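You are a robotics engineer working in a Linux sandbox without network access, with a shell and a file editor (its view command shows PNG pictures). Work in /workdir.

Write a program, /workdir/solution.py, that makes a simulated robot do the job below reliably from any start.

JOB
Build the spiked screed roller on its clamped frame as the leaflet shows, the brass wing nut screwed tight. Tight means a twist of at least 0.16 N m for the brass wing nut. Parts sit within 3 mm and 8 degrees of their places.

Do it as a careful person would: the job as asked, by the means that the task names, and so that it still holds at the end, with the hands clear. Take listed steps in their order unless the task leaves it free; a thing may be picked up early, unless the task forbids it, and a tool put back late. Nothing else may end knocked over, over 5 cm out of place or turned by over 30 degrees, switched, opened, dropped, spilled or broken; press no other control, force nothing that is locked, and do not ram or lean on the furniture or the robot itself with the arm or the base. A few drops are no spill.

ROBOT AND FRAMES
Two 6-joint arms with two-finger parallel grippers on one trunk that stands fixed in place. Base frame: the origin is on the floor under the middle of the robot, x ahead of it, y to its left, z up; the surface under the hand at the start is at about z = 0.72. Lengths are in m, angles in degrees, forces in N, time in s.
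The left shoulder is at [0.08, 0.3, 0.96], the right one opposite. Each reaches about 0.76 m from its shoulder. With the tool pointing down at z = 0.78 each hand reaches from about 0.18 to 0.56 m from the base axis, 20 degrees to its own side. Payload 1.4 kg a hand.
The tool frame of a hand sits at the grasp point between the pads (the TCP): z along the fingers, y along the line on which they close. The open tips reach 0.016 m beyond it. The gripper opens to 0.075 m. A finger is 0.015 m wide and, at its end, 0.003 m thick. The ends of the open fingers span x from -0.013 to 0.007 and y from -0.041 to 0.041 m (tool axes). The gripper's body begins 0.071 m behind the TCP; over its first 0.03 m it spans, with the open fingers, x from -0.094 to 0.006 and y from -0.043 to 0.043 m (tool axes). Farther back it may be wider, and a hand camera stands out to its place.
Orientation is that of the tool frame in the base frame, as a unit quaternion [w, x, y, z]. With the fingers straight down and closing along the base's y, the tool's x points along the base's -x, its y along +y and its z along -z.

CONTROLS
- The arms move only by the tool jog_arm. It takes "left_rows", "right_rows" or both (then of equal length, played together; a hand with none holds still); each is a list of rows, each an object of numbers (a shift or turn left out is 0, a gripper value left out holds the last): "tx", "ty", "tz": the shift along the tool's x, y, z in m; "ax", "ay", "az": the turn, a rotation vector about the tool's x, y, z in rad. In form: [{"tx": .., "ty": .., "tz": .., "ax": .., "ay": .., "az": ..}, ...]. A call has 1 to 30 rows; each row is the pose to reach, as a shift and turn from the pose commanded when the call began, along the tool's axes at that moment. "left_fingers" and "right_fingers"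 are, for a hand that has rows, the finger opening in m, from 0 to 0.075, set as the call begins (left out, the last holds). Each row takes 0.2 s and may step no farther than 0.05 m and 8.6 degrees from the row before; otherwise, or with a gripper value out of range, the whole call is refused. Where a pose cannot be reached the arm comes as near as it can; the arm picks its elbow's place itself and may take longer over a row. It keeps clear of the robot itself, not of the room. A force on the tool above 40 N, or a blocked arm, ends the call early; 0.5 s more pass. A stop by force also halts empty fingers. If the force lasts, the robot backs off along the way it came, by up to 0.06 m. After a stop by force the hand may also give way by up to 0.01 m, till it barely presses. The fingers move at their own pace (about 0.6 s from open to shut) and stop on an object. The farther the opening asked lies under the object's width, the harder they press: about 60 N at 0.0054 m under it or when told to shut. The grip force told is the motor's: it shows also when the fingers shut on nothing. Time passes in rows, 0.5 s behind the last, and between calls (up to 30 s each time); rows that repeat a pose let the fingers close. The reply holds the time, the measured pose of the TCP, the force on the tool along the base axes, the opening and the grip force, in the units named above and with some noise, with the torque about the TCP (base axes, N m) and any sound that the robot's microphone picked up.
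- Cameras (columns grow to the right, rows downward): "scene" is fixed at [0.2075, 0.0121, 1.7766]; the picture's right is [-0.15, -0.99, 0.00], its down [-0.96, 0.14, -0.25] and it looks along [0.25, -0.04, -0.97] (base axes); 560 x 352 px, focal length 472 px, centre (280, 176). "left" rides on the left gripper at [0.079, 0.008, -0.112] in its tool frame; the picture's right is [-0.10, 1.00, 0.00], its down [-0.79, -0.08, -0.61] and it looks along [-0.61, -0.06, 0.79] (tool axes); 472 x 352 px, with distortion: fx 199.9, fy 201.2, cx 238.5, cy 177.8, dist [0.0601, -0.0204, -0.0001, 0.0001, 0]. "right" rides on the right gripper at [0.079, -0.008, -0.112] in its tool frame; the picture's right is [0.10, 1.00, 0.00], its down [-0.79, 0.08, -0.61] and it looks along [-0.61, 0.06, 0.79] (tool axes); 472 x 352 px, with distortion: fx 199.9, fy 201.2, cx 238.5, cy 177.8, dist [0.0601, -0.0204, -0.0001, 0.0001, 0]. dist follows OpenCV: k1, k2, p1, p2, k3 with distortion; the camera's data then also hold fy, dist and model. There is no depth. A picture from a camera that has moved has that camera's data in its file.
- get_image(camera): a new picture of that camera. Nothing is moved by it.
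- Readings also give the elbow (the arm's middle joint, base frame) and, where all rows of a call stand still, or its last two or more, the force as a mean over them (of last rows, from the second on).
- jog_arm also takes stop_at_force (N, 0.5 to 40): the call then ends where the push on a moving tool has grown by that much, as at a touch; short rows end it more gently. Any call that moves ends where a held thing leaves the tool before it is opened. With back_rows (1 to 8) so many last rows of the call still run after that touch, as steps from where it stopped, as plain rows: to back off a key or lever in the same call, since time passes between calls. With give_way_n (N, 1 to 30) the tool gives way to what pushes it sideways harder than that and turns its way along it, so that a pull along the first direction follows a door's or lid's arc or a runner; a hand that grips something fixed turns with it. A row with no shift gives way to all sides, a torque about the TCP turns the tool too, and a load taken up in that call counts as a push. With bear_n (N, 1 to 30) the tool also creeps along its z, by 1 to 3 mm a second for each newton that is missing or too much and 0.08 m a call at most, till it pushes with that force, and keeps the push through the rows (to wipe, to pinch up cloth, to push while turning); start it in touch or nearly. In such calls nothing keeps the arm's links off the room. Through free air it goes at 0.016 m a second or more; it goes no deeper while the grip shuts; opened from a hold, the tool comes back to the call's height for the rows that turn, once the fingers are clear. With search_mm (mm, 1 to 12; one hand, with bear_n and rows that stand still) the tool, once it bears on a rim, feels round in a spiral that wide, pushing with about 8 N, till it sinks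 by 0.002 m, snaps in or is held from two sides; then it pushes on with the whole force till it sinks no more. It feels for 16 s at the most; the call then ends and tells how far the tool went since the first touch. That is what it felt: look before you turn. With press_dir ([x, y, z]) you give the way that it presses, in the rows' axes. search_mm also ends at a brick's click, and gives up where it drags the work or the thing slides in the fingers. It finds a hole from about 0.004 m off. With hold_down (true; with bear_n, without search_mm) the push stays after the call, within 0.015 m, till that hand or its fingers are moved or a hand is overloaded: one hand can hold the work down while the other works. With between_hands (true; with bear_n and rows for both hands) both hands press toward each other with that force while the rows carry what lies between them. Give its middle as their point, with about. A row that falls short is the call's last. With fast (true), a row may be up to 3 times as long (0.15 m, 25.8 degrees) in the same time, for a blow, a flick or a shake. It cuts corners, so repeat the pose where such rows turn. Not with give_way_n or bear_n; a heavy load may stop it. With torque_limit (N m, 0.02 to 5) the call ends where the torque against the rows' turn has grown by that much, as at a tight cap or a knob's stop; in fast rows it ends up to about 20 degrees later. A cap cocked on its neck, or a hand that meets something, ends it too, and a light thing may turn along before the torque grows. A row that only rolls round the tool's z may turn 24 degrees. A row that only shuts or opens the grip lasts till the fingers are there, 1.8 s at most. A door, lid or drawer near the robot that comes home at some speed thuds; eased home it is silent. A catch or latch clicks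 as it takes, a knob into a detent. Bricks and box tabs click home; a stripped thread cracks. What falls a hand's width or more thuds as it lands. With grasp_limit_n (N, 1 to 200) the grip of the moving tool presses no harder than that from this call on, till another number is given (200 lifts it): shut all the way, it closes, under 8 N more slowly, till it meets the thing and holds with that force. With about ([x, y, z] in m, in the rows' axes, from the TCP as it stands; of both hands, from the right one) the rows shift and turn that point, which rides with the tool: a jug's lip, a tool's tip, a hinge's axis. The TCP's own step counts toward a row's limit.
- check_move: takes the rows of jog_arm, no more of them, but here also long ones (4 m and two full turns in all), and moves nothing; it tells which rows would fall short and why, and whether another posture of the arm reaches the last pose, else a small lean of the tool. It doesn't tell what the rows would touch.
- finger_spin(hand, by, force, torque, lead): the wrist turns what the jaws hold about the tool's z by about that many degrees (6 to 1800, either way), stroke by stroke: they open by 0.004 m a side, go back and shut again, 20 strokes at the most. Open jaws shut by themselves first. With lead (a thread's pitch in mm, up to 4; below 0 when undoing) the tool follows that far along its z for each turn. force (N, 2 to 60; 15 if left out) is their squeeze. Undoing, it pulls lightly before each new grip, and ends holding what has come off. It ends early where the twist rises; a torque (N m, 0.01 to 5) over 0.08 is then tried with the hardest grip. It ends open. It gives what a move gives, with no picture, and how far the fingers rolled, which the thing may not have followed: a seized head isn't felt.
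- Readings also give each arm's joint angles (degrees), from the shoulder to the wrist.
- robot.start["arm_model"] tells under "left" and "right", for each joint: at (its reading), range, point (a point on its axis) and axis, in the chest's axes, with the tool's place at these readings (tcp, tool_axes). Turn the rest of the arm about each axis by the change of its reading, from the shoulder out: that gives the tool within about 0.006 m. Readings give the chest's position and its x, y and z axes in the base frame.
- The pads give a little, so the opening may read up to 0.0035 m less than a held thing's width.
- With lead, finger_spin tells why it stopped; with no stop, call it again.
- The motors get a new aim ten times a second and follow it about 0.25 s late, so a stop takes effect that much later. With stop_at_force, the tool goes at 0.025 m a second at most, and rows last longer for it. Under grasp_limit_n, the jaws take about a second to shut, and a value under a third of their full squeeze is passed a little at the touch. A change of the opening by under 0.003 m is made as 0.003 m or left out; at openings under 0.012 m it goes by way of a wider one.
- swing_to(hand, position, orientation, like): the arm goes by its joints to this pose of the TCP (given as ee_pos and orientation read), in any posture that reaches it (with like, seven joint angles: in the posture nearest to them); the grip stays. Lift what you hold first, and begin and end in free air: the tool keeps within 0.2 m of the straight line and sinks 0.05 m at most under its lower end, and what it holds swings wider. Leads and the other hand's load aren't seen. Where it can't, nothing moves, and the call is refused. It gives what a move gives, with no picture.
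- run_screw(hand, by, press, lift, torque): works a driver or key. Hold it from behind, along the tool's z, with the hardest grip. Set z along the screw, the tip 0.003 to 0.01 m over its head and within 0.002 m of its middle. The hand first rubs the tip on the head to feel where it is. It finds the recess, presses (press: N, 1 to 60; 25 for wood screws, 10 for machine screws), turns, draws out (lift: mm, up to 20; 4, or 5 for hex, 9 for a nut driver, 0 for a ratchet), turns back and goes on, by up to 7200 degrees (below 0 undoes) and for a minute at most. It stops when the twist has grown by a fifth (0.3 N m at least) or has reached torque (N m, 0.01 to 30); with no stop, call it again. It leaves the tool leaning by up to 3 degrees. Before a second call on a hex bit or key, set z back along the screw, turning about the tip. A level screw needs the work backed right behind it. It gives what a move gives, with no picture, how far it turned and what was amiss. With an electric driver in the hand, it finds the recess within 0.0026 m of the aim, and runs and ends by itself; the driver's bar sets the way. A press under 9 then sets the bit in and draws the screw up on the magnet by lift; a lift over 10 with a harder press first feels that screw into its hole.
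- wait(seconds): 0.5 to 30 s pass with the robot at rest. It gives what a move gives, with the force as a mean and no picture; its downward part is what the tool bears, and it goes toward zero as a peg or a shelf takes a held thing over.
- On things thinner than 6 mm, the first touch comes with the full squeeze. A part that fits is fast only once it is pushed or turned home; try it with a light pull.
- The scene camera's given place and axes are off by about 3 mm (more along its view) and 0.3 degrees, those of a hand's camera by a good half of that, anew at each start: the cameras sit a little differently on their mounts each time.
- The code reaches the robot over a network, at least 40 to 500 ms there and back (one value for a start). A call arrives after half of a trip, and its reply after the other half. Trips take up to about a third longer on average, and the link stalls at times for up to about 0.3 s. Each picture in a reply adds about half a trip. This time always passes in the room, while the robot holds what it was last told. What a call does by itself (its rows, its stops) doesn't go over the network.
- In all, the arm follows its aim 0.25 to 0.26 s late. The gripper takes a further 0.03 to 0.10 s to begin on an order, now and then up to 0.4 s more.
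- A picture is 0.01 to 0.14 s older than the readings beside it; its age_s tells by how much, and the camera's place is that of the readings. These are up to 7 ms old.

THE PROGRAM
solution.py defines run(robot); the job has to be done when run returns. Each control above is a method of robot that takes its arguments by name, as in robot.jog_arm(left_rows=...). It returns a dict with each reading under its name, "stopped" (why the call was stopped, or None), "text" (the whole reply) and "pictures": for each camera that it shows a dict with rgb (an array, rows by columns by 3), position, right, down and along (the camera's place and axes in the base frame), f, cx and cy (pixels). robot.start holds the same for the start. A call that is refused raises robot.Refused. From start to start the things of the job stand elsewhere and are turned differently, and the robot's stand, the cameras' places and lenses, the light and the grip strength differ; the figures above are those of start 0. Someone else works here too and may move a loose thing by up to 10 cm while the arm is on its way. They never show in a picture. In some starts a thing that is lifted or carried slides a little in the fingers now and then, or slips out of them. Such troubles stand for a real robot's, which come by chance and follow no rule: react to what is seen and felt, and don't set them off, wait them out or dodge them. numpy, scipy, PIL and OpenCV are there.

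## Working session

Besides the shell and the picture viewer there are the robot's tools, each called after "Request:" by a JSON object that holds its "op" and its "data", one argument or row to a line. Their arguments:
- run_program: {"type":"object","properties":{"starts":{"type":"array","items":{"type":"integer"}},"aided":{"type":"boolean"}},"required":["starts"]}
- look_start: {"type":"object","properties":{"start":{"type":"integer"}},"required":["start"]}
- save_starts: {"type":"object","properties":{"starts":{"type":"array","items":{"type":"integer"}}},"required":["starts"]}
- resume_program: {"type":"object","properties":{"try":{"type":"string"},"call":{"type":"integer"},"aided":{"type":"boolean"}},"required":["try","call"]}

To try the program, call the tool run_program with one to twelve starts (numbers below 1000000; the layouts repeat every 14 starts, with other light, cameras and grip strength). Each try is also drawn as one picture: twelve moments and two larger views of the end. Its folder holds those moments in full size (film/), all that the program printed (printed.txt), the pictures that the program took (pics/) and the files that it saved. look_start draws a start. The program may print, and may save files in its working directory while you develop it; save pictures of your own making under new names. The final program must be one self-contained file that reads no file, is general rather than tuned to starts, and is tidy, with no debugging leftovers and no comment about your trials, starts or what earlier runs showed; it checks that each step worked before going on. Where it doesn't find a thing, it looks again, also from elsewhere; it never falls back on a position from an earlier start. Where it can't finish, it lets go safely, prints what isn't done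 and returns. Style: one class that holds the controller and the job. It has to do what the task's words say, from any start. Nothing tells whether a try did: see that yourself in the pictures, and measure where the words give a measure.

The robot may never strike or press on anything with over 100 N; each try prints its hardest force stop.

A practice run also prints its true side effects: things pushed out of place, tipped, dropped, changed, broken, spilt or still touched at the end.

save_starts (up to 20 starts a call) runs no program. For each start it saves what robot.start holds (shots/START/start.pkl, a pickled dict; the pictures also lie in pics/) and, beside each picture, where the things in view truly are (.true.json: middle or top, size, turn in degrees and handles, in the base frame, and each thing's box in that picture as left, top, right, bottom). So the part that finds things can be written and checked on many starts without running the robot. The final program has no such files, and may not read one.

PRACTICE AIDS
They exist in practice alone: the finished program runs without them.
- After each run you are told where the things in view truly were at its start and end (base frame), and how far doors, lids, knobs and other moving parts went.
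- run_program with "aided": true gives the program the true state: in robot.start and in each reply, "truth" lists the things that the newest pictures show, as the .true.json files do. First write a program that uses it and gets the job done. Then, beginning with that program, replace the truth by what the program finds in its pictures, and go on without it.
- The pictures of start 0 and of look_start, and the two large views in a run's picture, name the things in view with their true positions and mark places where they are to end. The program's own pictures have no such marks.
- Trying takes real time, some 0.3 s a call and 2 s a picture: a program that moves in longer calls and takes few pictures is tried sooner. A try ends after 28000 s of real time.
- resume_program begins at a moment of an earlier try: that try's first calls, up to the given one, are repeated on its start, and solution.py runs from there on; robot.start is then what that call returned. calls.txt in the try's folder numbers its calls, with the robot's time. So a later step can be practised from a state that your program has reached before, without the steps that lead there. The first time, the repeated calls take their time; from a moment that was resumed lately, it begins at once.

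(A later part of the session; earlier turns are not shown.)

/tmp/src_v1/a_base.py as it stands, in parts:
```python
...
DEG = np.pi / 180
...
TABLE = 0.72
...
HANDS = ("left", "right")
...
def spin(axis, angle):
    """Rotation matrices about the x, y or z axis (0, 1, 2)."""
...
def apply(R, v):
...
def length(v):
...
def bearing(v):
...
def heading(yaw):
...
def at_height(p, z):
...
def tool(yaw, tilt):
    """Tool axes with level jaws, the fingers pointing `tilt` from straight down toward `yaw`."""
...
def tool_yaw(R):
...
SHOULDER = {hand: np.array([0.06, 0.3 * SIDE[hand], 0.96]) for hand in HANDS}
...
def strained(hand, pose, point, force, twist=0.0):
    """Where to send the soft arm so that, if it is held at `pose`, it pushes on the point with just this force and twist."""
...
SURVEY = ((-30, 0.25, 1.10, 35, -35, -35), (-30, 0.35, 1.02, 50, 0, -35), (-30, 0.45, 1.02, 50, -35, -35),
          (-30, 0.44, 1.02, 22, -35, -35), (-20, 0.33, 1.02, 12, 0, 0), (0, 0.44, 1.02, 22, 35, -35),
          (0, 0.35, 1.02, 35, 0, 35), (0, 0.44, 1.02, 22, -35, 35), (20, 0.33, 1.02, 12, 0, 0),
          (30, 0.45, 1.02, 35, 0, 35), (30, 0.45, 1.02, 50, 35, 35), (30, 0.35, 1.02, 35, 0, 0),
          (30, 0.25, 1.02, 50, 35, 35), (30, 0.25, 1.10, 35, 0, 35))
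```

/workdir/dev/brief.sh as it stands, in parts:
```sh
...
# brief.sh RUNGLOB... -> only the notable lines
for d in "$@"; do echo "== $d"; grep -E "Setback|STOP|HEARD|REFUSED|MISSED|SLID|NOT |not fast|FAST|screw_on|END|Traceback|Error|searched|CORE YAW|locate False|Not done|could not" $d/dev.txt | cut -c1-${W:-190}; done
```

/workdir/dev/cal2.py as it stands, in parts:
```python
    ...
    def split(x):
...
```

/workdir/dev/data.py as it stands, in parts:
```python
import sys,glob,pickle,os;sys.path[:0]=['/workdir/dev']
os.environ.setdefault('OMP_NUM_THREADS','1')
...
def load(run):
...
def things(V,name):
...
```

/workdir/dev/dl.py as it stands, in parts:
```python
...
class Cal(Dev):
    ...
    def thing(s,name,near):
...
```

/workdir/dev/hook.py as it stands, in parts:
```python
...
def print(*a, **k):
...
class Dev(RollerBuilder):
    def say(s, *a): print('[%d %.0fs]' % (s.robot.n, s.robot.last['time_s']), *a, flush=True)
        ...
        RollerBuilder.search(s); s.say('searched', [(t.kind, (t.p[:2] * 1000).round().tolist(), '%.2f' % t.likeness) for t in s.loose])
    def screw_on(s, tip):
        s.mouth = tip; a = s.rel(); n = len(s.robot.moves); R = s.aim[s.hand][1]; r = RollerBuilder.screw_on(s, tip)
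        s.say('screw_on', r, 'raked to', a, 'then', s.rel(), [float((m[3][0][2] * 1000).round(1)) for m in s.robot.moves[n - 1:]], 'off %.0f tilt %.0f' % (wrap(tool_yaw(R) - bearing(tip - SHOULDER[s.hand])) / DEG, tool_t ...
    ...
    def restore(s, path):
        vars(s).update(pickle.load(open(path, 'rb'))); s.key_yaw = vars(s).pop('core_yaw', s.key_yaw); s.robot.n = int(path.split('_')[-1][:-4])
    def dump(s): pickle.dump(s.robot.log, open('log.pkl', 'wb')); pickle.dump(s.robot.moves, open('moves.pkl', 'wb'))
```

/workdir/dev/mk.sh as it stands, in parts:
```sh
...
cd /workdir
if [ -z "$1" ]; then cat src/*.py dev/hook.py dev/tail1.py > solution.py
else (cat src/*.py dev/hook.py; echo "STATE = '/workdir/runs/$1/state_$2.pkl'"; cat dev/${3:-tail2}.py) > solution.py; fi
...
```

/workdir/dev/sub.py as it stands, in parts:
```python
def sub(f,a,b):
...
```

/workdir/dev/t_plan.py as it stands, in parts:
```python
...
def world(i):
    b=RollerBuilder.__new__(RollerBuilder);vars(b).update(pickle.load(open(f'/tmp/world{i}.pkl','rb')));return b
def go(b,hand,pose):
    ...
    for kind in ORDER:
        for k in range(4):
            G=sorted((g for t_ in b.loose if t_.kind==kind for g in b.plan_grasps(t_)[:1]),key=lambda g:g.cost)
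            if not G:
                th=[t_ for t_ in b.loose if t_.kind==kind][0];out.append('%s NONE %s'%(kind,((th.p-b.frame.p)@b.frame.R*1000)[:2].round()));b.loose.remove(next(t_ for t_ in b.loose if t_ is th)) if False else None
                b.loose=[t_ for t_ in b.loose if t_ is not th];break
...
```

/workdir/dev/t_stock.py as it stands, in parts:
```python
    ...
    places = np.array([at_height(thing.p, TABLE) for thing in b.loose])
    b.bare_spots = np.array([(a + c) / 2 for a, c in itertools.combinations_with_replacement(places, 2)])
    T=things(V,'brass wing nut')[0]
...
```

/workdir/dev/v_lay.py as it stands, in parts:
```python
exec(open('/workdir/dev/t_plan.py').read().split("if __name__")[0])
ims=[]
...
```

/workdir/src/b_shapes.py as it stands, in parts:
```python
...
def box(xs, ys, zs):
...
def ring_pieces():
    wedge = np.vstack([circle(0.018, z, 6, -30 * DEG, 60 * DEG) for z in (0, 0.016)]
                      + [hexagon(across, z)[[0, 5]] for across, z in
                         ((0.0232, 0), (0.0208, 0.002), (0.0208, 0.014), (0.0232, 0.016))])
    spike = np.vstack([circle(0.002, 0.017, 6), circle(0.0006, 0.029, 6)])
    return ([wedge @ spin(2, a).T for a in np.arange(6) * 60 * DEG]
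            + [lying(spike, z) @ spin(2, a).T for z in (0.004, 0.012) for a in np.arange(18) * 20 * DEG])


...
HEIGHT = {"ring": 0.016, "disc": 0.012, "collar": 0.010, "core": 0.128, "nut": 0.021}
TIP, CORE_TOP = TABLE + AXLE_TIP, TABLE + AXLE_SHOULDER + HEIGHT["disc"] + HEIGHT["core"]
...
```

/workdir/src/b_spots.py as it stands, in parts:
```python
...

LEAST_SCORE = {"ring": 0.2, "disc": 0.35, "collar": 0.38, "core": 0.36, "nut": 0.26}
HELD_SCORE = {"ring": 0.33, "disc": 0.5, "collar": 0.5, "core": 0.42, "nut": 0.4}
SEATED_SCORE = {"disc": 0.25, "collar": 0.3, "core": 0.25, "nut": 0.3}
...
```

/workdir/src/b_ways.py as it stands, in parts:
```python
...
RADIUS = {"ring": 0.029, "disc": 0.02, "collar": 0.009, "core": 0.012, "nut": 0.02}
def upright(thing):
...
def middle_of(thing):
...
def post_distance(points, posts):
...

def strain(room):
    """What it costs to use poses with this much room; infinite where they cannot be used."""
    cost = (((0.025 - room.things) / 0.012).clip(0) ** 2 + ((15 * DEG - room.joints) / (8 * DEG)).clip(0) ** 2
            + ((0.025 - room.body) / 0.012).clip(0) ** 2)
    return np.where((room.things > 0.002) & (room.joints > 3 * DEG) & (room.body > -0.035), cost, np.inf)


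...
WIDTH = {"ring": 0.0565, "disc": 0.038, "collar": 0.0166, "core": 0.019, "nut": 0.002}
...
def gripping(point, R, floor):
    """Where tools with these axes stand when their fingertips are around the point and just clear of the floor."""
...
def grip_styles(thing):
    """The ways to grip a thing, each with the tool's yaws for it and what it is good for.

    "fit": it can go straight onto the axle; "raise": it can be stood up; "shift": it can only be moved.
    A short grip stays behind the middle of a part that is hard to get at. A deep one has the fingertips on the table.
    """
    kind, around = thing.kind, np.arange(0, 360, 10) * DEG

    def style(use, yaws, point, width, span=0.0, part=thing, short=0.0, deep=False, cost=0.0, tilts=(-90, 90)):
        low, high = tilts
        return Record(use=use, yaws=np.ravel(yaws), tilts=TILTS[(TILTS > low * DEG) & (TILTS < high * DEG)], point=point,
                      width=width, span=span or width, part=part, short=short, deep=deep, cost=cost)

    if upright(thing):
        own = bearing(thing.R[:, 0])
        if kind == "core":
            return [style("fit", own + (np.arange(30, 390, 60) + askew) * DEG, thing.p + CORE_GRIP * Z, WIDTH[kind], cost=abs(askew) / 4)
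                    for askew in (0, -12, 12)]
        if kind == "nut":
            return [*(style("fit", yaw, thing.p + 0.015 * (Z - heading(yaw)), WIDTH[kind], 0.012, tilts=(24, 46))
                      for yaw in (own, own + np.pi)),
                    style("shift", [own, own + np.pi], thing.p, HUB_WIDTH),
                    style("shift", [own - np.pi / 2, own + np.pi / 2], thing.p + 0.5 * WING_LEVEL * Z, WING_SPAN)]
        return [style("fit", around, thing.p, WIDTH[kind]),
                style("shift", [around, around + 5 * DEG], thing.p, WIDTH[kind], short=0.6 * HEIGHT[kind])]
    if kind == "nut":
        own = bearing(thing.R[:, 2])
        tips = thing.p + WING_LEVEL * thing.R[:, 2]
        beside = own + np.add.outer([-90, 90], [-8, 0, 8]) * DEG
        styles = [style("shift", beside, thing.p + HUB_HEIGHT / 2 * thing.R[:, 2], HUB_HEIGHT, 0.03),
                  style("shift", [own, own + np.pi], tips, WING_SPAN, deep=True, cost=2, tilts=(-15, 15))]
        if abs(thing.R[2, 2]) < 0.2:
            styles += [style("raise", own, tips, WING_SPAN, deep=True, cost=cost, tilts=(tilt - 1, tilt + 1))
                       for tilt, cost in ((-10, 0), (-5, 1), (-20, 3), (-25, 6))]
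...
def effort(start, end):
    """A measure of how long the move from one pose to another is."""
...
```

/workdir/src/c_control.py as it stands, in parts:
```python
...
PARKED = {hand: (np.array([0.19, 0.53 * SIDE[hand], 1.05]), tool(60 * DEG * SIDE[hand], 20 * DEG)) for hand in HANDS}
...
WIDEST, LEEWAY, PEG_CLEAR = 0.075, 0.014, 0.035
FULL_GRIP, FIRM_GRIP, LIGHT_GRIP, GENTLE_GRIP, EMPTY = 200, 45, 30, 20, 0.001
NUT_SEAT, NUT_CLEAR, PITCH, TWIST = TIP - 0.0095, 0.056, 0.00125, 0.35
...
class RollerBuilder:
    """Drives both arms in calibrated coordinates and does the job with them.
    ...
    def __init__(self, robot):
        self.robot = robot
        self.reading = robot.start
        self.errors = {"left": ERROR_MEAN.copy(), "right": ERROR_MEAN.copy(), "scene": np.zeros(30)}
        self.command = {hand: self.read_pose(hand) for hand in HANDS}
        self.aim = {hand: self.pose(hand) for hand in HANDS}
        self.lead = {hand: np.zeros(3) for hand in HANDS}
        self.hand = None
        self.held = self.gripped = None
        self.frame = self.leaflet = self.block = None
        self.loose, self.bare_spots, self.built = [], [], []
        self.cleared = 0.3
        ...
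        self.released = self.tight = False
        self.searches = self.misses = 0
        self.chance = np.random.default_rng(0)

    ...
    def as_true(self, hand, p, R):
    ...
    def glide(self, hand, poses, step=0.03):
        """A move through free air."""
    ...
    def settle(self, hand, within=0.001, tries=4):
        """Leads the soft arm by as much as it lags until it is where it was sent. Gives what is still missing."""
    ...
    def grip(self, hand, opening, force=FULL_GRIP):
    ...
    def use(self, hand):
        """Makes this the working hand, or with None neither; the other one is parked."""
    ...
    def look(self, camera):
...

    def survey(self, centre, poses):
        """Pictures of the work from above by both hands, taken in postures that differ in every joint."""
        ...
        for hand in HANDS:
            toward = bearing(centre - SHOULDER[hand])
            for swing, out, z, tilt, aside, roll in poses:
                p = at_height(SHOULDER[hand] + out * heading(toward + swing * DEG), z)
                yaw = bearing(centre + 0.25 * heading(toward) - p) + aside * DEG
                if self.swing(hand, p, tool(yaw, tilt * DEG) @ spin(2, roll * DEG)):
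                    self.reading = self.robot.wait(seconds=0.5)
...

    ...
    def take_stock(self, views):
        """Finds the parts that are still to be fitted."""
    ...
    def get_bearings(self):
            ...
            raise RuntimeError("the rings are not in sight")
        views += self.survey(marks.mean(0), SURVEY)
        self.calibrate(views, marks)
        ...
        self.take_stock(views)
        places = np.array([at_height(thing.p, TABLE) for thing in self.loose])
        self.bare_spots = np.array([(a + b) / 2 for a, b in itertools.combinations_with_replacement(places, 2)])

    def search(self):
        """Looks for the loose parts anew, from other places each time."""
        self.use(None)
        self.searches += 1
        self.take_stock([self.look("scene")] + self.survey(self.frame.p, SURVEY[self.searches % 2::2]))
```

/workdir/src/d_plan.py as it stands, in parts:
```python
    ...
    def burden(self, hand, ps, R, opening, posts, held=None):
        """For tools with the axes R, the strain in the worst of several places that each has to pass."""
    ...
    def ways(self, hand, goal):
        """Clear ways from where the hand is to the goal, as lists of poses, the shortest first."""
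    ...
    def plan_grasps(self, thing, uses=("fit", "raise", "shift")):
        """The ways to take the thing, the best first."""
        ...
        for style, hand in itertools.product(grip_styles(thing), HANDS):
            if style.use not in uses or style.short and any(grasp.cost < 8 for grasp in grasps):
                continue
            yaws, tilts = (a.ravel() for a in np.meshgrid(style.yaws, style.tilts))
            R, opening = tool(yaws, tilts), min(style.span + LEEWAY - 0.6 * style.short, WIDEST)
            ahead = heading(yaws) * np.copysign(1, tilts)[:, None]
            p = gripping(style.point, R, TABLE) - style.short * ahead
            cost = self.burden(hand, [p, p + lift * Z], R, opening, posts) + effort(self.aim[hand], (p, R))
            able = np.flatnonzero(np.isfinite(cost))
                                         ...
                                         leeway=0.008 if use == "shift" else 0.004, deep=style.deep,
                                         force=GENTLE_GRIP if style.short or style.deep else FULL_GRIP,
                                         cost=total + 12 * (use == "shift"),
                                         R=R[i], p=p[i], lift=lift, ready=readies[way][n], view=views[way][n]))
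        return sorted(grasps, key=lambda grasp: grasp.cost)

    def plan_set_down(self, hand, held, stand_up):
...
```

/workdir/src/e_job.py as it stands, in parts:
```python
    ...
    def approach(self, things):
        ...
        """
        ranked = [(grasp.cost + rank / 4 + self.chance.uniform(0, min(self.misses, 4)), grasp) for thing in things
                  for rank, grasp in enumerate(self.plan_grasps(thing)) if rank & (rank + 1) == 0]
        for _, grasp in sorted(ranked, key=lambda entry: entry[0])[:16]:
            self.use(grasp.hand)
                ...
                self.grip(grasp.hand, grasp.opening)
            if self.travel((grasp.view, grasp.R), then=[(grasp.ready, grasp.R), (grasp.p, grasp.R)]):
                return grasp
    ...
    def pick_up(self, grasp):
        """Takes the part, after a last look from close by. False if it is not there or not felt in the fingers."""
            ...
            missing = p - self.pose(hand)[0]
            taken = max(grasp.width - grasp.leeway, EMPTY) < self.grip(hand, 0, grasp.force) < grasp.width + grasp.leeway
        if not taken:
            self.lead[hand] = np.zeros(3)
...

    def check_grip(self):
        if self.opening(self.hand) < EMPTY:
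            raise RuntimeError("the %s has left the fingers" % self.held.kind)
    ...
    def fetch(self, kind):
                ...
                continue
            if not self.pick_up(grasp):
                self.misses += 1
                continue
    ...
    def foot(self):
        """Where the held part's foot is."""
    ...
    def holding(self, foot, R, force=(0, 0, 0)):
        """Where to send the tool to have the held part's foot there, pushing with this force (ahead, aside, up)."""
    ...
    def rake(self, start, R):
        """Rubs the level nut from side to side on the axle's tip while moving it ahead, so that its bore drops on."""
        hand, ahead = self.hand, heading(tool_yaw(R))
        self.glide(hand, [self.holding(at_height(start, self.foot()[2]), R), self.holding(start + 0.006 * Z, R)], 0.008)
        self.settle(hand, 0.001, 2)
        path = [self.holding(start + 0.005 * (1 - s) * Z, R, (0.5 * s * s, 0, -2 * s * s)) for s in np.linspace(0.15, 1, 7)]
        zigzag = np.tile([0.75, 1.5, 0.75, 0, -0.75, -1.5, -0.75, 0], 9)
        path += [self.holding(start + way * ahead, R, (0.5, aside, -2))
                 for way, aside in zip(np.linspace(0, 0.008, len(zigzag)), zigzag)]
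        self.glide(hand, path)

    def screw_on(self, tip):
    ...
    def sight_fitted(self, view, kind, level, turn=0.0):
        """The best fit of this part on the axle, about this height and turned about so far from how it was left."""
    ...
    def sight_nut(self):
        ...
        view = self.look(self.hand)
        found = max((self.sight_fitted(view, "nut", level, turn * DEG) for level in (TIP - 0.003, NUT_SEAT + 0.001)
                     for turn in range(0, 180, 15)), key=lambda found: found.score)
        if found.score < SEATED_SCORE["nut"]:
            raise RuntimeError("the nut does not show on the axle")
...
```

```bash
cd /workdir; cat dev/sub.py; cat > /tmp/e.py <<'E'
import sys;sys.path.insert(0,'/workdir/dev')
from sub import sub
W,C,P,J,S='src/b_ways.py','src/c_control.py','src/d_plan.py','src/e_job.py','src/b_spots.py'
sub(W,'''    A short grip stays behind the middle of a part that is hard to get at. A deep one has the fingertips on the table.
''','''    A deep grip has the fingertips on the table.
''')
sub(W,'part=thing, short=0.0, deep','part=thing, deep')
sub(W,'part=part, short=short, deep','part=part, deep')
sub(W,'''        return [style("fit", around, thing.p, WIDTH[kind]),
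                style("shift", [around, around + 5 * DEG], thing.p, WIDTH[kind], short=0.6 * HEIGHT[kind])]
''','''        return [style("fit", np.arange(0, 360, 10) * DEG, thing.p, WIDTH[kind])]
''')
sub(W,'''    kind, around = thing.kind, np.arange(0, 360, 10) * DEG
''','''    kind = thing.kind
''')
sub(P,'''            if style.use not in uses or style.short and any(grasp.cost < 8 for grasp in grasps):
''','''            if style.use not in uses:
''')
sub(P,'min(style.span + LEEWAY - 0.6 * style.short, WIDEST)','min(style.span + LEEWAY, WIDEST)')
sub(P,'''gripping(style.point, R, TABLE) - style.short * ahead
''','''gripping(style.point, R, TABLE)
''')
sub(P,'''                                         force=GENTLE_GRIP if style.short or style.deep else FULL_GRIP,
                                         cost=total + 12 * (use == "shift"),
                                         R=R[i], p=p[i], lift=lift, ready=readies[way][n], view=views[way][n]))
        return sorted(grasps, key=lambda grasp: grasp.cost)
''','''                                         cost=total + 12 * (use == "shift"), R=R[i], p=p[i], lift=lift,
                                         ready=readies[way][n], view=views[way][n], onward=np.zeros(3)))
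        return sorted(grasps, key=lambda grasp: grasp.cost)

    def plan_drags(self, thing):
        """The ways to draw the thing with a fingertip to where it can be gripped, the best first.

        A tool that is rolled onto its side is low enough to reach under the handle.
        """
        if thing.kind == "core" and upright(thing):
            return []
        drags, posts, middle = [], self.posts(thing), middle_of(thing)
        yaws, tilts, rolls = box(np.arange(0, 360, 10), (20, 35, 50, 62), (0, -45, 45, -90, 90)).T * DEG
        R = tool(yaws, tilts) @ spin(2, rolls)
        p = at_height(middle, 2 * middle[2] - TABLE) - apply(R, np.outer(0.0085 * np.cos(rolls) - 0.0035, X) + 0.016 * Z)
        ready = p + 0.012 * Z
        view = ready + 0.06 * Z * np.cos(tilts)[:, None] - 0.07 * heading(yaws) * np.sin(tilts)[:, None]
        costs = {hand: self.burden(hand, [p, ready, (ready + view) / 2, view], R, 0, posts) + abs(rolls)
                 + effort(self.aim[hand], (p, R)) for hand in HANDS}
        moves = self.chance.permutation(self.bare_spots - at_height(middle, TABLE))
        gaps = post_distance(at_height(middle, TABLE + 0.003) + moves[:, None] * np.linspace(0, 1, 8)[:, None], posts)
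        free = gaps.min(1) >= np.minimum(gaps[:, 0], RADIUS[thing.kind] + 0.004)
        for move in moves[free & (abs(length(moves) - 0.08) < 0.05)][:16]:
            place, thing.p = thing.p, thing.p + move
            then = self.plan_grasps(thing)
            thing.p = place
            for hand in HANDS if then else ():
                cost = costs[hand].copy()
                able = np.isfinite(cost)
                cost[able] += self.burden(hand, [a[able] + move for a in (p, ready, view)] + [p[able] + move / 2], R[able], 0, posts)
                drags += [Record(thing=thing, hand=hand, use="drag", opening=0.0, R=R[i], p=p[i], ready=ready[i], view=view[i],
                                 onward=move, cost=12 + cost[i] + 0.5 * then[0].cost + 20 * length(move))
                          for i in np.argsort(cost)[:2] if np.isfinite(cost[i])]
        return sorted(drags, key=lambda drag: drag.cost)
''')
sub(J,'''        ranked = [(grasp.cost + rank / 4 + self.chance.uniform(0, min(self.misses, 4)), grasp) for thing in things
                  for rank, grasp in enumerate(self.plan_grasps(thing)) if rank & (rank + 1) == 0]
''','''        plans = [self.plan_grasps(thing) for thing in things]
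        if not any(grasp.cost + self.misses ** 2 < 18 for plan in plans for grasp in plan):
            plans += [self.plan_drags(thing) for thing in things[:2]]
        ranked = [(grasp.cost + rank / 4 + self.chance.uniform(0, self.misses ** 2), grasp) for plan in plans
                  for rank, grasp in enumerate(plan) if rank & (rank + 1) == 0]
''')
sub(J,'''then=[(grasp.ready, grasp.R), (grasp.p, grasp.R)]):''','''then=[(p, grasp.R) for p in (grasp.ready, grasp.p, grasp.p + grasp.onward)]):''')
sub(J,'''            taken = max(grasp.width - grasp.leeway, EMPTY) < self.grip(hand, 0, grasp.force) < grasp.width + grasp.leeway
''','''            width = self.grip(hand, 0, GENTLE_GRIP if grasp.deep else FULL_GRIP)
            taken = max(grasp.width - grasp.leeway, EMPTY) < width < grasp.width + grasp.leeway
''')
sub(J,'''    def check_grip(self):
''','''    def drag(self, grasp):
        """Presses the closed fingertips onto the part and draws it along the table."""
        hand, R, end = grasp.hand, grasp.R, grasp.p + grasp.onward
        self.glide(hand, [(grasp.ready, R)], 0.015)
        self.settle(hand)
        pressed = [strained(hand, (p, R), p + 0.016 * R[:, 2], -2.5 * Z) for p in (grasp.p, end)]
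        self.glide(hand, [(grasp.p, R), *pressed, (end, R)], 0.005)
        grasp.thing.p = grasp.thing.p + grasp.onward
        self.glide(hand, [(p + grasp.onward, R) for p in (grasp.ready, grasp.view)], 0.01)

    def check_grip(self):
''')
sub(J,'''            if not self.pick_up(grasp):
''','''            if grasp.use == "drag":
                self.drag(grasp)
                continue
            if not self.pick_up(grasp):
''')
sub(C,'''        self.bare_spots = np.array([(a + b) / 2 for a, b in itertools.combinations_with_replacement(places, 2)])
''','''        self.bare_spots = np.array([a + share * (b - a) for a in places for b in places for share in (0.15, 0.4)])
''')
sub(C,'''            toward = bearing(centre - SHOULDER[hand])
            for swing, out, z, tilt, aside, roll in poses:
                p = at_height(SHOULDER[hand] + out * heading(toward + swing * DEG), z)
''','''            toward = bearing(centre - SHOULDER[hand])
            for swing, out, z, tilt, aside, roll in SURVEY:
                swing += np.clip(toward / DEG, -30, 30) + self.chance.uniform(-5, 5)
                p = at_height(SHOULDER[hand] + out * heading(swing * DEG), z)
''')
sub(C,'def survey(self, centre, poses):','def survey(self, centre):')
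sub(C,'self.survey(marks.mean(0), SURVEY)','self.survey(marks.mean(0))')
sub(C,'''        """Looks for the loose parts anew, from other places each time."""
        self.use(None)
        self.searches += 1
        self.take_stock([self.look("scene")] + self.survey(self.frame.p, SURVEY[self.searches % 2::2]))
''','''        """Looks for the loose parts anew, from somewhat other places each time."""
        self.use(None)
        self.take_stock([self.look("scene")] + self.survey(self.frame.p + self.chance.uniform(-0.1, 0.1, 3)))
''')
sub(C,'self.searches = self.misses = 0','self.misses = 0')
sub(S,'"core": 0.36, "nut": 0.26}','"core": 0.28, "nut": 0.26}')
sub(S,'{"ring": 0.33, "disc": 0.5, "collar": 0.5,','{"ring": 0.32, "disc": 0.45, "collar": 0.48,')
sub(J,'''        found = max((self.sight_fitted(view, "nut", level, turn * DEG) for level in (TIP - 0.003, NUT_SEAT + 0.001)
                     for turn in range(0, 180, 15)), key=lambda found: found.score)
''','''        fits = [self.sight_fitted(view, "nut", level, turn * DEG) for level in (TIP - 0.003, NUT_SEAT + 0.001)
                for turn in range(0, 180, 15)]
        found = max(fits, key=lambda found: found.score + 0.1 * (found.R[:, 0] @ heading(self.key_yaw)) ** 2)
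''')
sub('dev/t_stock.py',"np.array([(a + c) / 2 for a, c in itertools.combinations_with_replacement(places, 2)])","np.array([a + s * (c - a) for a in places for c in places for s in (.15, .4)])")
E
python /tmp/e.py
cat > /tmp/e2.py <<'E'
exec(open('/workdir/dev/data.py').read())
for i in range(14):
    d=pickle.load(open(f'/tmp/world{i}.pkl','rb'));places=np.array([at_height(t.p,TABLE) for t in d['loose']])
    d['bare_spots']=np.array([a + s * (c - a) for a in places for c in places for s in (.15, .4)]);d['misses']=0;d['key_yaw']=0.;pickle.dump(d,open(f'/tmp/world{i}.pkl','wb'))
E
python /tmp/e2.py
python - <<'E'
import sys;sys.path.insert(0,'/workdir/dev')
from sub import sub
f='/workdir/dev/t_plan.py'
sub(f,'''            if not G:
''','''            if not G or G[0].cost>18:
                D=[d for t_ in b.loose if t_.kind==kind for d in b.plan_drags(t_)[:1]]
                if D and (not G or D[0].cost<G[0].cost):
                    d=D[0];h=d.hand;s=''
                    if b.hand not in (None,h): s+=go(b,b.hand,PARKED[b.hand])
                    b.hand=h;b.reading[h+'_gripper_width']=0;s+=go(b,h,(d.view,d.R));b.aim[h]=(d.view+d.onward,d.R);d.thing.p=d.thing.p+d.onward
                    out.append(s+'%s%s[DRAG %s tilt %.0f ysl %.1f]%.0f'%(kind[:2],h[0].upper(),(d.onward[:2]*1000).round(),np.arccos(-d.R[2,2])/DEG,d.R[2,1],d.cost));continue
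            if not G:
''')
sub(f,'range(4)','range(6)')
E
(python dev/t_plan.py 7 8 0 1 2 3 5 > /tmp/a.txt &) ; python dev/t_plan.py 4 12 6 9 10 11 13; sleep 20; cat /tmp/a.txt
```

```text
def sub(f,a,b):
    f='/workdir/'+f; s=open(f).read(); assert s.count(a)==1,(f,s.count(a),a); open(f,'w').write(s.replace(a,b))Traceback (most recent call last):
  File "<stdin>", line 4, in <module>
  File "/workdir/dev/sub.py", line 2, in sub
    f='/workdir/'+f; s=open(f).read(); assert s.count(a)==1,(f,s.count(a),a); open(f,'w').write(s.replace(a,b))
                       ~~~~^^^
FileNotFoundError: [Errno 2] No such file or directory: '/workdir//workdir/dev/t_plan.py'
Traceback (most recent call last):
  File "/workdir/dev/t_plan.py", line 28, in <module>
    O=b.plan_set_down(h,g.held,g.use=='raise')
  File "<string>", line 1275, in plan_set_down
AttributeError: 'RollerBuilder' object has no attribute 'chance'
Traceback (most recent call last):
  File "/workdir/dev/t_plan.py", line 28, in <module>
    O=b.plan_set_down(h,g.held,g.use=='raise')
  File "<string>", line 1275, in plan_set_down
AttributeError: 'RollerBuilder' object has no attribute 'chance'
```

```bash
cd /workdir; python - <<'E'
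import sys;sys.path.insert(0,'/workdir/dev')
from sub import sub
f='dev/t_plan.py'
sub(f,'''            if not G:
''','''            if not G or G[0].cost>18:
                D=[d for t_ in b.loose if t_.kind==kind for d in b.plan_drags(t_)[:1]]
                if D and (not G or D[0].cost<G[0].cost):
                    d=D[0];h=d.hand;s=''
                    if b.hand not in (None,h): s+=go(b,b.hand,PARKED[b.hand])
                    b.hand=h;b.reading[h+'_gripper_width']=0;s+=go(b,h,(d.view,d.R));b.aim[h]=(d.view+d.onward,d.R);d.thing.p=d.thing.p+d.onward
                    out.append(s+'%s%s[DRAG %s tilt %.0f ysl %.1f]%.0f'%(kind[:2],h[0].upper(),(d.onward[:2]*1000).round(),np.arccos(-d.R[2,2])/DEG,d.R[2,1],d.cost));continue
            if not G:
''')
sub(f,'range(4)','range(6)')
sub(f,"'rb')));return b","'rb')));b.chance=np.random.default_rng(0);return b")
E
(python dev/t_plan.py 7 8 0 1 2 3 5 > /tmp/a.txt 2>&1 &) ; python dev/t_plan.py 4 12 6 9 10 11 13; sleep 30; cat /tmp/a.txt
```

```text
4 50s diL45/4 coL45/1 riL45/3 riL45/2 riL45/2 riL45/1 riL45/1 riL35/1 riL20/1 riL[DRAG [-35.  35.] tilt 50 ysl -0.5]15 riL45/1 diL45/1 coL45/1 nuL[raise]-10/1>2 nuL35/2
12 52s diR45/4 coR45/1 riR45/3 riR45/2 riR45/2 riR45/1 riR45/1 riR30/1 riR10/2 riR50/3 diR10/1 coL50/9 nuR[DRAG [-35.  12.] tilt 35 ysl 0.4]22 nuR[shift]-10/15>1 nuR[raise]-10/1>2 nuR35/2
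6 45s diR45/4 coR45/1 riR45/3 riR45/2 riR45/2 riR45/1 riL45/1 riL45/1 riL45/1 riL45/3 diL35/1 coL35/1 nuR[raise]-10/2>2 nuR40/2
9 59s diR45/4 coR45/1 riR45/3 riR45/2 riR45/2 riR45/1 riL45/1 riL40/1 riL45/1 riL45/1 diR50/4 coR45/1 nuR[raise]-10/1>2 nuR45/2
10 53s diR45/4 coR40/0 riR45/3 riR45/2 riR45/2 riR45/1 riR45/1 riR45/1 riL30/1 riL30/1 diL30/1 coL30/1 nuR[raise]-10/4>2 nuR30/2
11 65s diR45/3 coR45/1 riR45/3 riR45/2 riR45/2 riR45/1 riR45/1 riR35/1 riR45/2 riR45/1 diR30/1 coR30/1 !nuR[shift]30/14>0 nuR[raise]-10/1>2 nuR30/2
13 36s diR45/4 coR45/1 riR45/3 riR45/2 riR45/2 riR45/1 riL45/1 riL45/1 riL35/1 riL45/2 diL30/1 coL45/1 nuL[shift]45/13>1 nuL[raise]-10/1>2 nuL40/2
7 43s diR45/4 coR45/0 riR45/3 riR45/2 riR45/2 riR45/1 riR45/1 riR45/1 riL50/4 riL50/4 diR[DRAG [-36.  -6.] tilt 50 ysl 0.5]18 diR50/3 coR35/1 nuR[raise]-10/4>2 nuR35/2
8 64s diR45/3 coR45/4 riR45/3 riR45/2 riR45/2 riR45/1 riR45/1 riR35/1 riR20/1 riR45/2 diR45/1 coR45/1 nuR[DRAG [-89.  74.] tilt 50 ysl -0.5]17 nuR[raise]-5/3>2 nuR40/2
0 47s diR45/4 coR45/1 riR45/3 riR45/2 riR45/2 riR45/1 riR45/1 riL30/1 riL35/1 riL50/4 diL45/1 coR20/1 nuR[shift]-20/14>0 nuR[raise]-10/1>2 nuR40/2
1 54s diR45/3 coR45/1 riR45/3 riR45/2 riR45/2 riR45/1 riR45/1 riR45/1 riR45/2 riL45/2 diR20/1 coR30/1 nuR[raise]-10/1>2 nuR30/2
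2 51s diR45/4 coR45/7 riR45/3 riR45/2 riR45/2 riR45/1 riR45/1 riL30/1 riL30/1 riL45/1 diR30/1 coR30/1 nuL[raise]-20/8>3 nuL40/2
3 53s diR45/4 coR45/0 riR45/3 riR45/2 riR40/2 riR45/2 riR45/1 riR30/1 riL45/2 riR45/3 diR30/1 coR45/1 nuR[raise]-20/7>3 nuR40/2
5 40s diR45/3 coR40/1 riR45/3 riR45/2 riR45/2 riR45/1 riR45/1 riL35/2 riL45/1 riL45/2 diL45/1 coR20/1 nuL[shift]50/18>2 nuL[raise]-10/1>2 nuL45/2
```

```bash
cd /workdir; cat > /tmp/e.py <<'E'
import sys;sys.path.insert(0,'/workdir/dev')
from sub import sub
W,C,P,J,S='src/b_ways.py','src/c_control.py','src/d_plan.py','src/e_job.py','src/b_spots.py'
sub(J,'''        """Rubs the level nut from side to side on the axle's tip while moving it ahead, so that its bore drops on."""
        hand, ahead = self.hand, heading(tool_yaw(R))
''','''        """Rubs the level nut from side to side on the axle's tip while moving it ahead, so that its bore drops on.

        The push to each side is learned from how far the last stroke to that side went.
        """
        hand, axes = self.hand, spin(2, tool_yaw(R))
''')
sub(J,'''        path = [self.holding(start + 0.005 * (1 - s) * Z, R, (0.5 * s * s, 0, -2 * s * s)) for s in np.linspace(0.15, 1, 7)]
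        zigzag = np.tile([0.75, 1.5, 0.75, 0, -0.75, -1.5, -0.75, 0], 9)
        path += [self.holding(start + way * ahead, R, (0.5, aside, -2))
                 for way, aside in zip(np.linspace(0, 0.008, len(zigzag)), zigzag)]
        self.glide(hand, path)
''','''        self.glide(hand, [self.holding(start + 0.005 * (1 - s) * Z, R, (0.5 * s * s, 0, -2 * s * s)) for s in np.linspace(0.15, 1, 7)])
        pushes = {side: np.array([0.5, 0.3 * side]) for side in (-1, 1)}
        for way, side in zip(np.linspace(-0.001, 0.008, 22).clip(0), itertools.cycle(pushes)):
            goal = start + axes @ [way, 0.003 * side, 0]
            self.glide(hand, [self.holding(goal, R, (*pushes[side], -2))], 0.006)
            pushes[side] = (pushes[side] + 110 * ((goal - self.foot()) @ axes)[:2]).clip(-1.25, 1.25)
            if self.foot()[2] < start[2] - 0.008:
                break
''')
H='dev/hook.py'
sub(H,'''    def screw_on(s, tip):
''','''    def rake(s, start, R):
        n = len(s.robot.moves); RollerBuilder.rake(s, start, R); A = spin(2, tool_yaw(R)); out = []
        for m in s.robot.moves[n:][-23:]:
            p, Q = s.as_true(s.hand, *m[3]); out.append('%.1f,%.1f,%.1f' % tuple((p + Q @ s.held.p - start) @ A * 1000))
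        s.say('rake', ' | '.join(out))
    def drag(s, g):
        p = g.thing.p; RollerBuilder.drag(s, g); s.say('DRAGGED', g.thing.kind, g.onward * 1000, 'tilt %.0f slant %.1f' % (np.arccos(-g.R[2, 2]) / DEG, g.R[2, 1]), [((s.as_true(s.hand, *m[3])[0] - g.p) * 1000).round(1).tolist() for m in s.robot.moves[-3:-1]])
    def screw_on(s, tip):
''')
sub(H,"s.robot.n = int(path.split('_')[-1][:-4])","s.robot.n = int(path.split('_')[-1][:-4])\n        if len(s.bare_spots) < 200: s.bare_spots = (s.bare_spots[s.chance.integers(len(s.bare_spots), size=400)] * .8 + .2 * s.bare_spots[s.chance.integers(len(s.bare_spots), size=400)])")
E
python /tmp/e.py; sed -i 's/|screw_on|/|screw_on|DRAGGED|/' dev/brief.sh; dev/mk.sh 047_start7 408
```

```text
(no output)
```

Request:
{"op": "resume_program", "data": {
  "try": "047_start7",
  "call": 408,
  "aided": true
}}

```text
start 7: the program ran to its end; ended at 1023 s after 409 calls; force stops 0; side effects: none; picture: runs/048_start7/film.png
truly, at the start (base frame, m): six-sided core middle [0.512, -0.16, 0.798], turned -119.0 degrees; spike ring middle [0.388, -0.295, 0.728], turned -140.0 degrees; spike ring middle [0.341, 0.219, 0.728], turned 44.0 degrees; spike ring middle [0.509, 0.056, 0.728], turned -85.0 degrees; spike ring middle [0.337, 0.075, 0.728], turned 55.0 degrees; spike ring middle [0.347, -0.027, 0.728], turned 168.0 degrees; spike ring middle [0.446, 0.169, 0.728], turned 67.0 degrees; spike ring middle [0.63, 0.005, 0.728], turned 56.0 degrees; spike ring middle [0.707, 0.219, 0.728], turned -29.0 degrees; end disc middle [0.391, -0.126, 0.726], turned 90.0 degrees; end disc middle [0.63, -0.082, 0.726], turned -161.0 degrees; steel collar middle [0.597, -0.145, 0.725], turned -80.0 degrees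; brass wing nut middle [0.433, -0.204, 0.728], turned 157.0 degrees; square walnut block middle [0.413, 0.342, 0.73], turned -91.0 degrees; short walnut block middle [0.343, 0.325, 0.73], turned -91.0 degrees; short walnut block middle [0.483, 0.325, 0.73], turned -89.0 degrees
truly, at the end (base frame, m): six-sided core middle [0.458, -0.05, 0.838], turned -121.0 degrees; spike ring middle [0.458, -0.05, 0.845], turned -60.0 degrees; spike ring middle [0.458, -0.05, 0.829], turned 0.0 degrees; spike ring middle [0.458, -0.05, 0.861], turned -60.0 degrees; spike ring middle [0.458, -0.05, 0.814], turned 60.0 degrees; spike ring middle [0.458, -0.05, 0.782], turned -180.0 degrees; spike ring middle [0.458, -0.05, 0.798], turned 60.0 degrees; spike ring middle [0.458, -0.05, 0.893], turned 59.0 degrees; spike ring middle [0.458, -0.05, 0.877], turned -121.0 degrees; end disc middle [0.458, -0.05, 0.768], turned 172.0 degrees; end disc middle [0.63, -0.082, 0.726], turned -161.0 degrees; steel collar middle [0.597, -0.145, 0.725], turned -80.0 degrees; brass wing nut middle [0.433, -0.204, 0.728], turned 157.0 degrees; blue mailer left front ear middle [0.315, -0.593, 0.721], turned to -0.0 degrees (shut 90.0, open 0.0); long walnut block middle [0.343, 0.445, 0.73], turned -90.0 degrees; blue mailer left wall top middle [0.396, -0.547, 0.721], turned to -0.0 degrees (shut 90.0, open 0.0)
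truly, parts that move: blue mailer left inner wall turns from 90 (shut) to 0 (open) degrees: -0 at the start, -0 to -0 on the way, -0 at the end; blue mailer left wall top turns from 90 (shut) to 0 (open) degrees: -0 at the start, -0 to -0 on the way, -0 at the end; blue mailer left outer wall turns from 90 (shut) to 0 (open) degrees: -0 at the start, -0 to -0 on the way, -0 at the end; blue mailer left front ear turns from 90 (shut) to 0 (open) degrees: -0 at the start, -0 to -0 on the way, -0 at the end; blue mailer front wall turns from 90 (shut) to 0 (open) degrees: 0 at the start, 0 to 0 on the way, 0 at the end; blue mailer left back ear turns from 90 (shut) to 0 (open) degrees: 0 at the start, 0 to 0 on the way, 0 at the end
```

```bash
cd /workdir; cut -c1-250 runs/048_start7/dev.txt; tail -3 runs/048_start7/calls.txt
```

```text
Setback: the disc cannot be reached
[408 595s] checkpoint 10 cpu 3
[499 687s] searched [('disc', [630.0, -84.0], '0.21'), ('nut', [430.0, -214.0], '0.12'), ('collar', [597.0, -147.0], '0.25')]
Setback: the disc cannot be reached
[499 687s] checkpoint 10 cpu 13
[580 773s] searched [('disc', [631.0, -85.0], '0.30'), ('nut', [429.0, -214.0], '0.10'), ('collar', [598.0, -147.0], '0.34')]
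Setback: the disc cannot be reached
[580 773s] checkpoint 10 cpu 22
[661 858s] searched [('disc', [631.0, -84.0], '0.32'), ('nut', [429.0, -214.0], '0.10'), ('collar', [598.0, -147.0], '0.27')]
Setback: the disc cannot be reached
[661 858s] checkpoint 10 cpu 34
[736 939s] searched [('disc', [630.0, -83.0], '0.29'), ('nut', [430.0, -214.0], '0.09'), ('collar', [597.0, -146.0], '0.26')]
Setback: the disc cannot be reached
[736 939s] checkpoint 10 cpu 43
[817 1023s] searched [('disc', [630.0, -84.0], '0.29'), ('nut', [429.0, -213.0], '0.10'), ('collar', [598.0, -146.0], '0.28')]
Setback: the disc cannot be reached
Not done: fitting the disc, fitting the collar, fitting the nut, tightening the nut
END built 10 tight False cpu 52
815 1020.8 s wait
816 1021.0 s get_image
817 1023.4 s swing_to
```

```bash
cd /workdir; cat >> dev/data.py <<'E'
def state(run,n):
    b=RollerBuilder.__new__(RollerBuilder);vars(b).update(pickle.load(open(f'/workdir/runs/{run}/state_{n}.pkl','rb')));b.reading={h+'_gripper_width':.05 for h in HANDS};return b
E
cat > /tmp/t.py <<'E'
exec(open('/workdir/dev/data.py').read())
b=state('048_start7',408);thing=[t for t in b.loose if t.kind=='disc'][0];self=b
print(thing.p,b.frame.p,(thing.p-b.frame.p)@b.frame.R,(b.leaflet.p-b.frame.p)@b.frame.R,b.cleared,len(b.bare_spots))
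posts, middle = self.posts(thing), middle_of(thing)
yaws, tilts, rolls = box(np.arange(0, 360, 10), (20, 35, 50, 62), (0, -45, 45, -90, 90)).T * DEG
R = tool(yaws, tilts) @ spin(2, rolls)
p = at_height(middle, 2 * middle[2] - TABLE) - apply(R, np.outer(0.0085 * np.cos(rolls) - 0.0035, X) + 0.016 * Z)
ready = p + 0.012 * Z
view = ready + 0.06 * Z * np.cos(tilts)[:, None] - 0.07 * heading(yaws) * np.sin(tilts)[:, None]
for hand in HANDS:
    c=self.burden(hand, [p, ready, (ready + view) / 2, view], R, 0, posts)
    print(hand,[(round(yaws[i]/DEG),round(tilts[i]/DEG),round(rolls[i]/DEG),round(c[i],1)) for i in np.argsort(c)[:12] if np.isfinite(c[i])])
moves = self.chance.permutation(self.bare_spots - at_height(middle, TABLE))
gaps = post_distance(at_height(middle, TABLE + 0.003) + moves[:, None] * np.linspace(0, 1, 8)[:, None], posts)
free = gaps.min(1) >= np.minimum(gaps[:, 0], RADIUS[thing.kind] + 0.004)
print(moves[free & (abs(length(moves) - 0.08) < 0.05)][:16]*1000)
D=b.plan_drags(thing);print(len(D))
for d in D[:6]: print(d.hand,d.cost,d.onward*1000,next(b.ways(d.hand,(d.view,d.R)),None) is not None)
E
python /tmp/t.py
```

```text
[ 0.63 -0.08  0.72] [ 0.46 -0.05  0.72] [ 0.17 -0.03  0.  ] [ 0.24 -0.07  0.  ] 0.3174859033062693 400
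left []
right [(50, 50, 90, np.float64(0.1)), (60, 35, 90, np.float64(0.1)), (70, 50, 45, np.float64(0.2)), (60, 50, 90, np.float64(0.2)), (50, 35, 90, np.float64(0.3)), (70, 50, 90, np.float64(0.3)), (40, 50, 45, np.float64(0.4)), (50, 35, 45, np.float64(0.7)), (30, 50, 45, np.float64(0.8)), (70, 62, -45, np.float64(1.2)), (80, 62, -45, np.float64(1.4)), (40, 35, 45, np.float64(1.7))]
[[-51.01  90.88   0.  ]
 [-61.05  88.82   0.  ]
 [-28.13  98.44   0.  ]
 [  0.48  77.14   0.  ]
 [-31.38  62.39   0.  ]
 [-52.29  79.76   0.  ]
 [-31.82  34.75   0.  ]
 [  7.37 123.38   0.  ]
 [-37.7   80.28   0.  ]
 [-56.69  89.58   0.  ]
 [-40.13 112.04   0.  ]
 [-28.18  15.85   0.  ]
 [-17.61 102.     0.  ]
 [-56.25 103.84   0.  ]
 [-53.12  88.57   0.  ]
 [ 11.06 114.65   0.  ]]
0
```

```bash
cd /workdir; cat > /tmp/e.py <<'E'
import sys;sys.path.insert(0,'/workdir/dev')
from sub import sub
W,C,P,J,S='src/b_ways.py','src/c_control.py','src/d_plan.py','src/e_job.py','src/b_spots.py'
sub(C,'''        places = np.array([at_height(thing.p, TABLE) for thing in self.loose])
        self.bare_spots = np.array([a + share * (b - a) for a in places for b in places for share in (0.15, 0.4)])
''','''        self.bare_spots = spots_among(self.frame, self.loose)
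''')
sub(W,'''def strain(room):
''','''def spots_among(frame, things):
    """A grid of spots over the stretch of table that these things lie on."""
    x, y, _ = ((np.array([frame.p] + [thing.p for thing in things]) - frame.p) @ frame.R).T
    return frame.p + box(np.linspace(x.min(), x.max(), 20), np.linspace(y.min(), y.max(), 26), (0,)) @ frame.R.T


def strain(room):
''')
sub(P,'''        for move in moves[free & (abs(length(moves) - 0.08) < 0.05)][:16]:
            place, thing.p = thing.p, thing.p + move
            then = self.plan_grasps(thing)
            thing.p = place
            for hand in HANDS if then else ():
                cost = costs[hand].copy()
                able = np.isfinite(cost)
                cost[able] += self.burden(hand, [a[able] + move for a in (p, ready, view)] + [p[able] + move / 2], R[able], 0, posts)
                drags += [Record(thing=thing, hand=hand, use="drag", opening=0.0, R=R[i], p=p[i], ready=ready[i], view=view[i],
                                 onward=move, cost=12 + cost[i] + 0.5 * then[0].cost + 20 * length(move))
                          for i in np.argsort(cost)[:2] if np.isfinite(cost[i])]
        return sorted(drags, key=lambda drag: drag.cost)
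''','''        for move, hand in itertools.product(moves[free & (abs(length(moves) - 0.075) < 0.05)], HANDS):
            some = np.argsort(costs[hand])[:30]
            cost = costs[hand][some] + self.burden(hand, [p[some] + move / 2] + [a[some] + move for a in (p, ready, view)], R[some], 0, posts)
            if np.isfinite(cost.min()) and len(drags) < 20:
                place, thing.p, i = thing.p, thing.p + move, some[cost.argmin()]
                then = min((grasp.cost for grasp in self.plan_grasps(thing)), default=40)
                thing.p = place
                drags.append(Record(thing=thing, hand=hand, use="drag", opening=0.0, R=R[i], p=p[i], ready=ready[i], view=view[i],
                                    onward=move, cost=12 + cost.min() + 0.5 * then + 20 * length(move)))
        return sorted(drags, key=lambda drag: drag.cost)
''')
sub('dev/hook.py',"if len(s.bare_spots) < 200: s.bare_spots = (s.bare_spots[s.chance.integers(len(s.bare_spots), size=400)] * .8 + .2 * s.bare_spots[s.chance.integers(len(s.bare_spots), size=400)])","s.bare_spots = spots_among(s.frame, [Record(p=p) for p in s.bare_spots])")
sub('dev/t_plan.py',"b.chance=np","b.bare_spots=spots_among(b.frame,b.loose);b.chance=np")
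E
python /tmp/e.py; cat > /tmp/t.py <<'E'
exec(open('/workdir/dev/data.py').read())
import time
for run,n,kind in (('048_start7',408,'disc'),('047_start8',513,'nut')):
  b=state(run,n);thing=[t for t in b.loose if t.kind==kind][0];b.bare_spots = spots_among(b.frame, [Record(p=p) for p in b.bare_spots])
  t=time.time();D=b.plan_drags(thing);print(len(D),time.time()-t)
  for d in D[:6]: print(d.hand,d.cost,d.onward*1000,d.R[2],next(b.ways(d.hand,(d.view,d.R)),None) is not None)
E
python /tmp/t.py; dev/mk.sh 047_start7 408
```

```text
20 3.7381560802459717
right 17.177770264261866 [  3.38 -35.72   0.  ] [-0.54  0.54 -0.64] True
right 17.461355253410513 [  3.16 -72.63   0.  ] [-0.54  0.54 -0.64] True
right 17.514028621097207 [ 20.43 -54.28   0.  ] [-0.    0.57 -0.82] True
right 17.80872248053621 [ 20.54 -35.82   0.  ] [-0.    0.57 -0.82] True
right 17.923852187306622 [ 20.32 -72.73   0.  ] [-0.    0.57 -0.82] True
right 18.05162117825672 [-30.84 -17.05   0.  ] [-0.54  0.54 -0.64] True
20 2.492828607559204
right 21.869780069368808 [-45.91  40.68   0.  ] [-0.54 -0.54 -0.64] True
right 22.00508344124927 [-27.7   21.55   0.  ] [-0.54 -0.54 -0.64] True
right 22.489605178304515 [-82.24  40.6    0.  ] [-0.54 -0.54 -0.64] True
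right 22.883496875276244 [ -9.75 117.43   0.  ] [-0.54 -0.54 -0.64] True
right 23.24221110946282 [-64.03  21.47   0.  ] [-0.54 -0.54 -0.64] True
right 23.863060183975765 [  8.41 117.47   0.  ] [-0.54 -0.54 -0.64] True
```

Request:
{"op": "resume_program", "data": {
  "try": "047_start7",
  "call": 408,
  "aided": true
}}

```text
start 7: the program ran to its end; ended at 999 s after 203 calls; force stops 0; side effects: none; picture: runs/049_start7/film.png
truly, at the start (base frame, m): six-sided core middle [0.512, -0.16, 0.798], turned -119.0 degrees; spike ring middle [0.388, -0.295, 0.728], turned -140.0 degrees; spike ring middle [0.341, 0.219, 0.728], turned 44.0 degrees; spike ring middle [0.509, 0.056, 0.728], turned -85.0 degrees; spike ring middle [0.337, 0.075, 0.728], turned 55.0 degrees; spike ring middle [0.347, -0.027, 0.728], turned 168.0 degrees; spike ring middle [0.446, 0.169, 0.728], turned 67.0 degrees; spike ring middle [0.63, 0.005, 0.728], turned 56.0 degrees; spike ring middle [0.707, 0.219, 0.728], turned -29.0 degrees; end disc middle [0.391, -0.126, 0.726], turned 90.0 degrees; end disc middle [0.63, -0.082, 0.726], turned -161.0 degrees; steel collar middle [0.597, -0.145, 0.725], turned -80.0 degrees; brass wing nut middle [0.433, -0.204, 0.728], turned 157.0 degrees; square walnut block middle [0.413, 0.342, 0.73], turned -91.0 degrees; short walnut block middle [0.343, 0.325, 0.73], turned -91.0 degrees; short walnut block middle [0.483, 0.325, 0.73], turned -89.0 degrees
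truly, at the end (base frame, m): six-sided core middle [0.457, -0.05, 0.838], turned -121.0 degrees; spike ring middle [0.458, -0.05, 0.845], turned -60.0 degrees; spike ring middle [0.458, -0.05, 0.829], turned 0.0 degrees; spike ring middle [0.458, -0.05, 0.861], turned -60.0 degrees; spike ring middle [0.458, -0.05, 0.814], turned 60.0 degrees; spike ring middle [0.458, -0.05, 0.782], turned -180.0 degrees; spike ring middle [0.458, -0.05, 0.798], turned 60.0 degrees; spike ring middle [0.458, -0.05, 0.893], turned 59.0 degrees; spike ring middle [0.458, -0.05, 0.877], turned -121.0 degrees; end disc middle [0.458, -0.05, 0.768], turned 172.0 degrees; end disc middle [0.458, -0.05, 0.908], turned -148.0 degrees; brass wing nut middle [0.458, -0.05, 0.936], turned 51.0 degrees; blue mailer left front ear middle [0.315, -0.593, 0.721], turned to -0.0 degrees (shut 90.0, open 0.0); long walnut block middle [0.343, 0.445, 0.73], turned -90.0 degrees; blue mailer left inner wall middle [0.396, -0.514, 0.721], turned to -0.0 degrees (shut 90.0, open 0.0); blue mailer left wall top middle [0.396, -0.547, 0.721], turned to -0.0 degrees (shut 90.0, open 0.0)
truly, parts that move: blue mailer left front ear turns from 90 (shut) to 0 (open) degrees: -0 at the start, -0 to -0 on the way, -0 at the end; blue mailer left wall top turns from 90 (shut) to 0 (open) degrees: -0 at the start, -0 to -0 on the way, -0 at the end; blue mailer left inner wall turns from 90 (shut) to 0 (open) degrees: -0 at the start, -0 to -0 on the way, -0 at the end
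```

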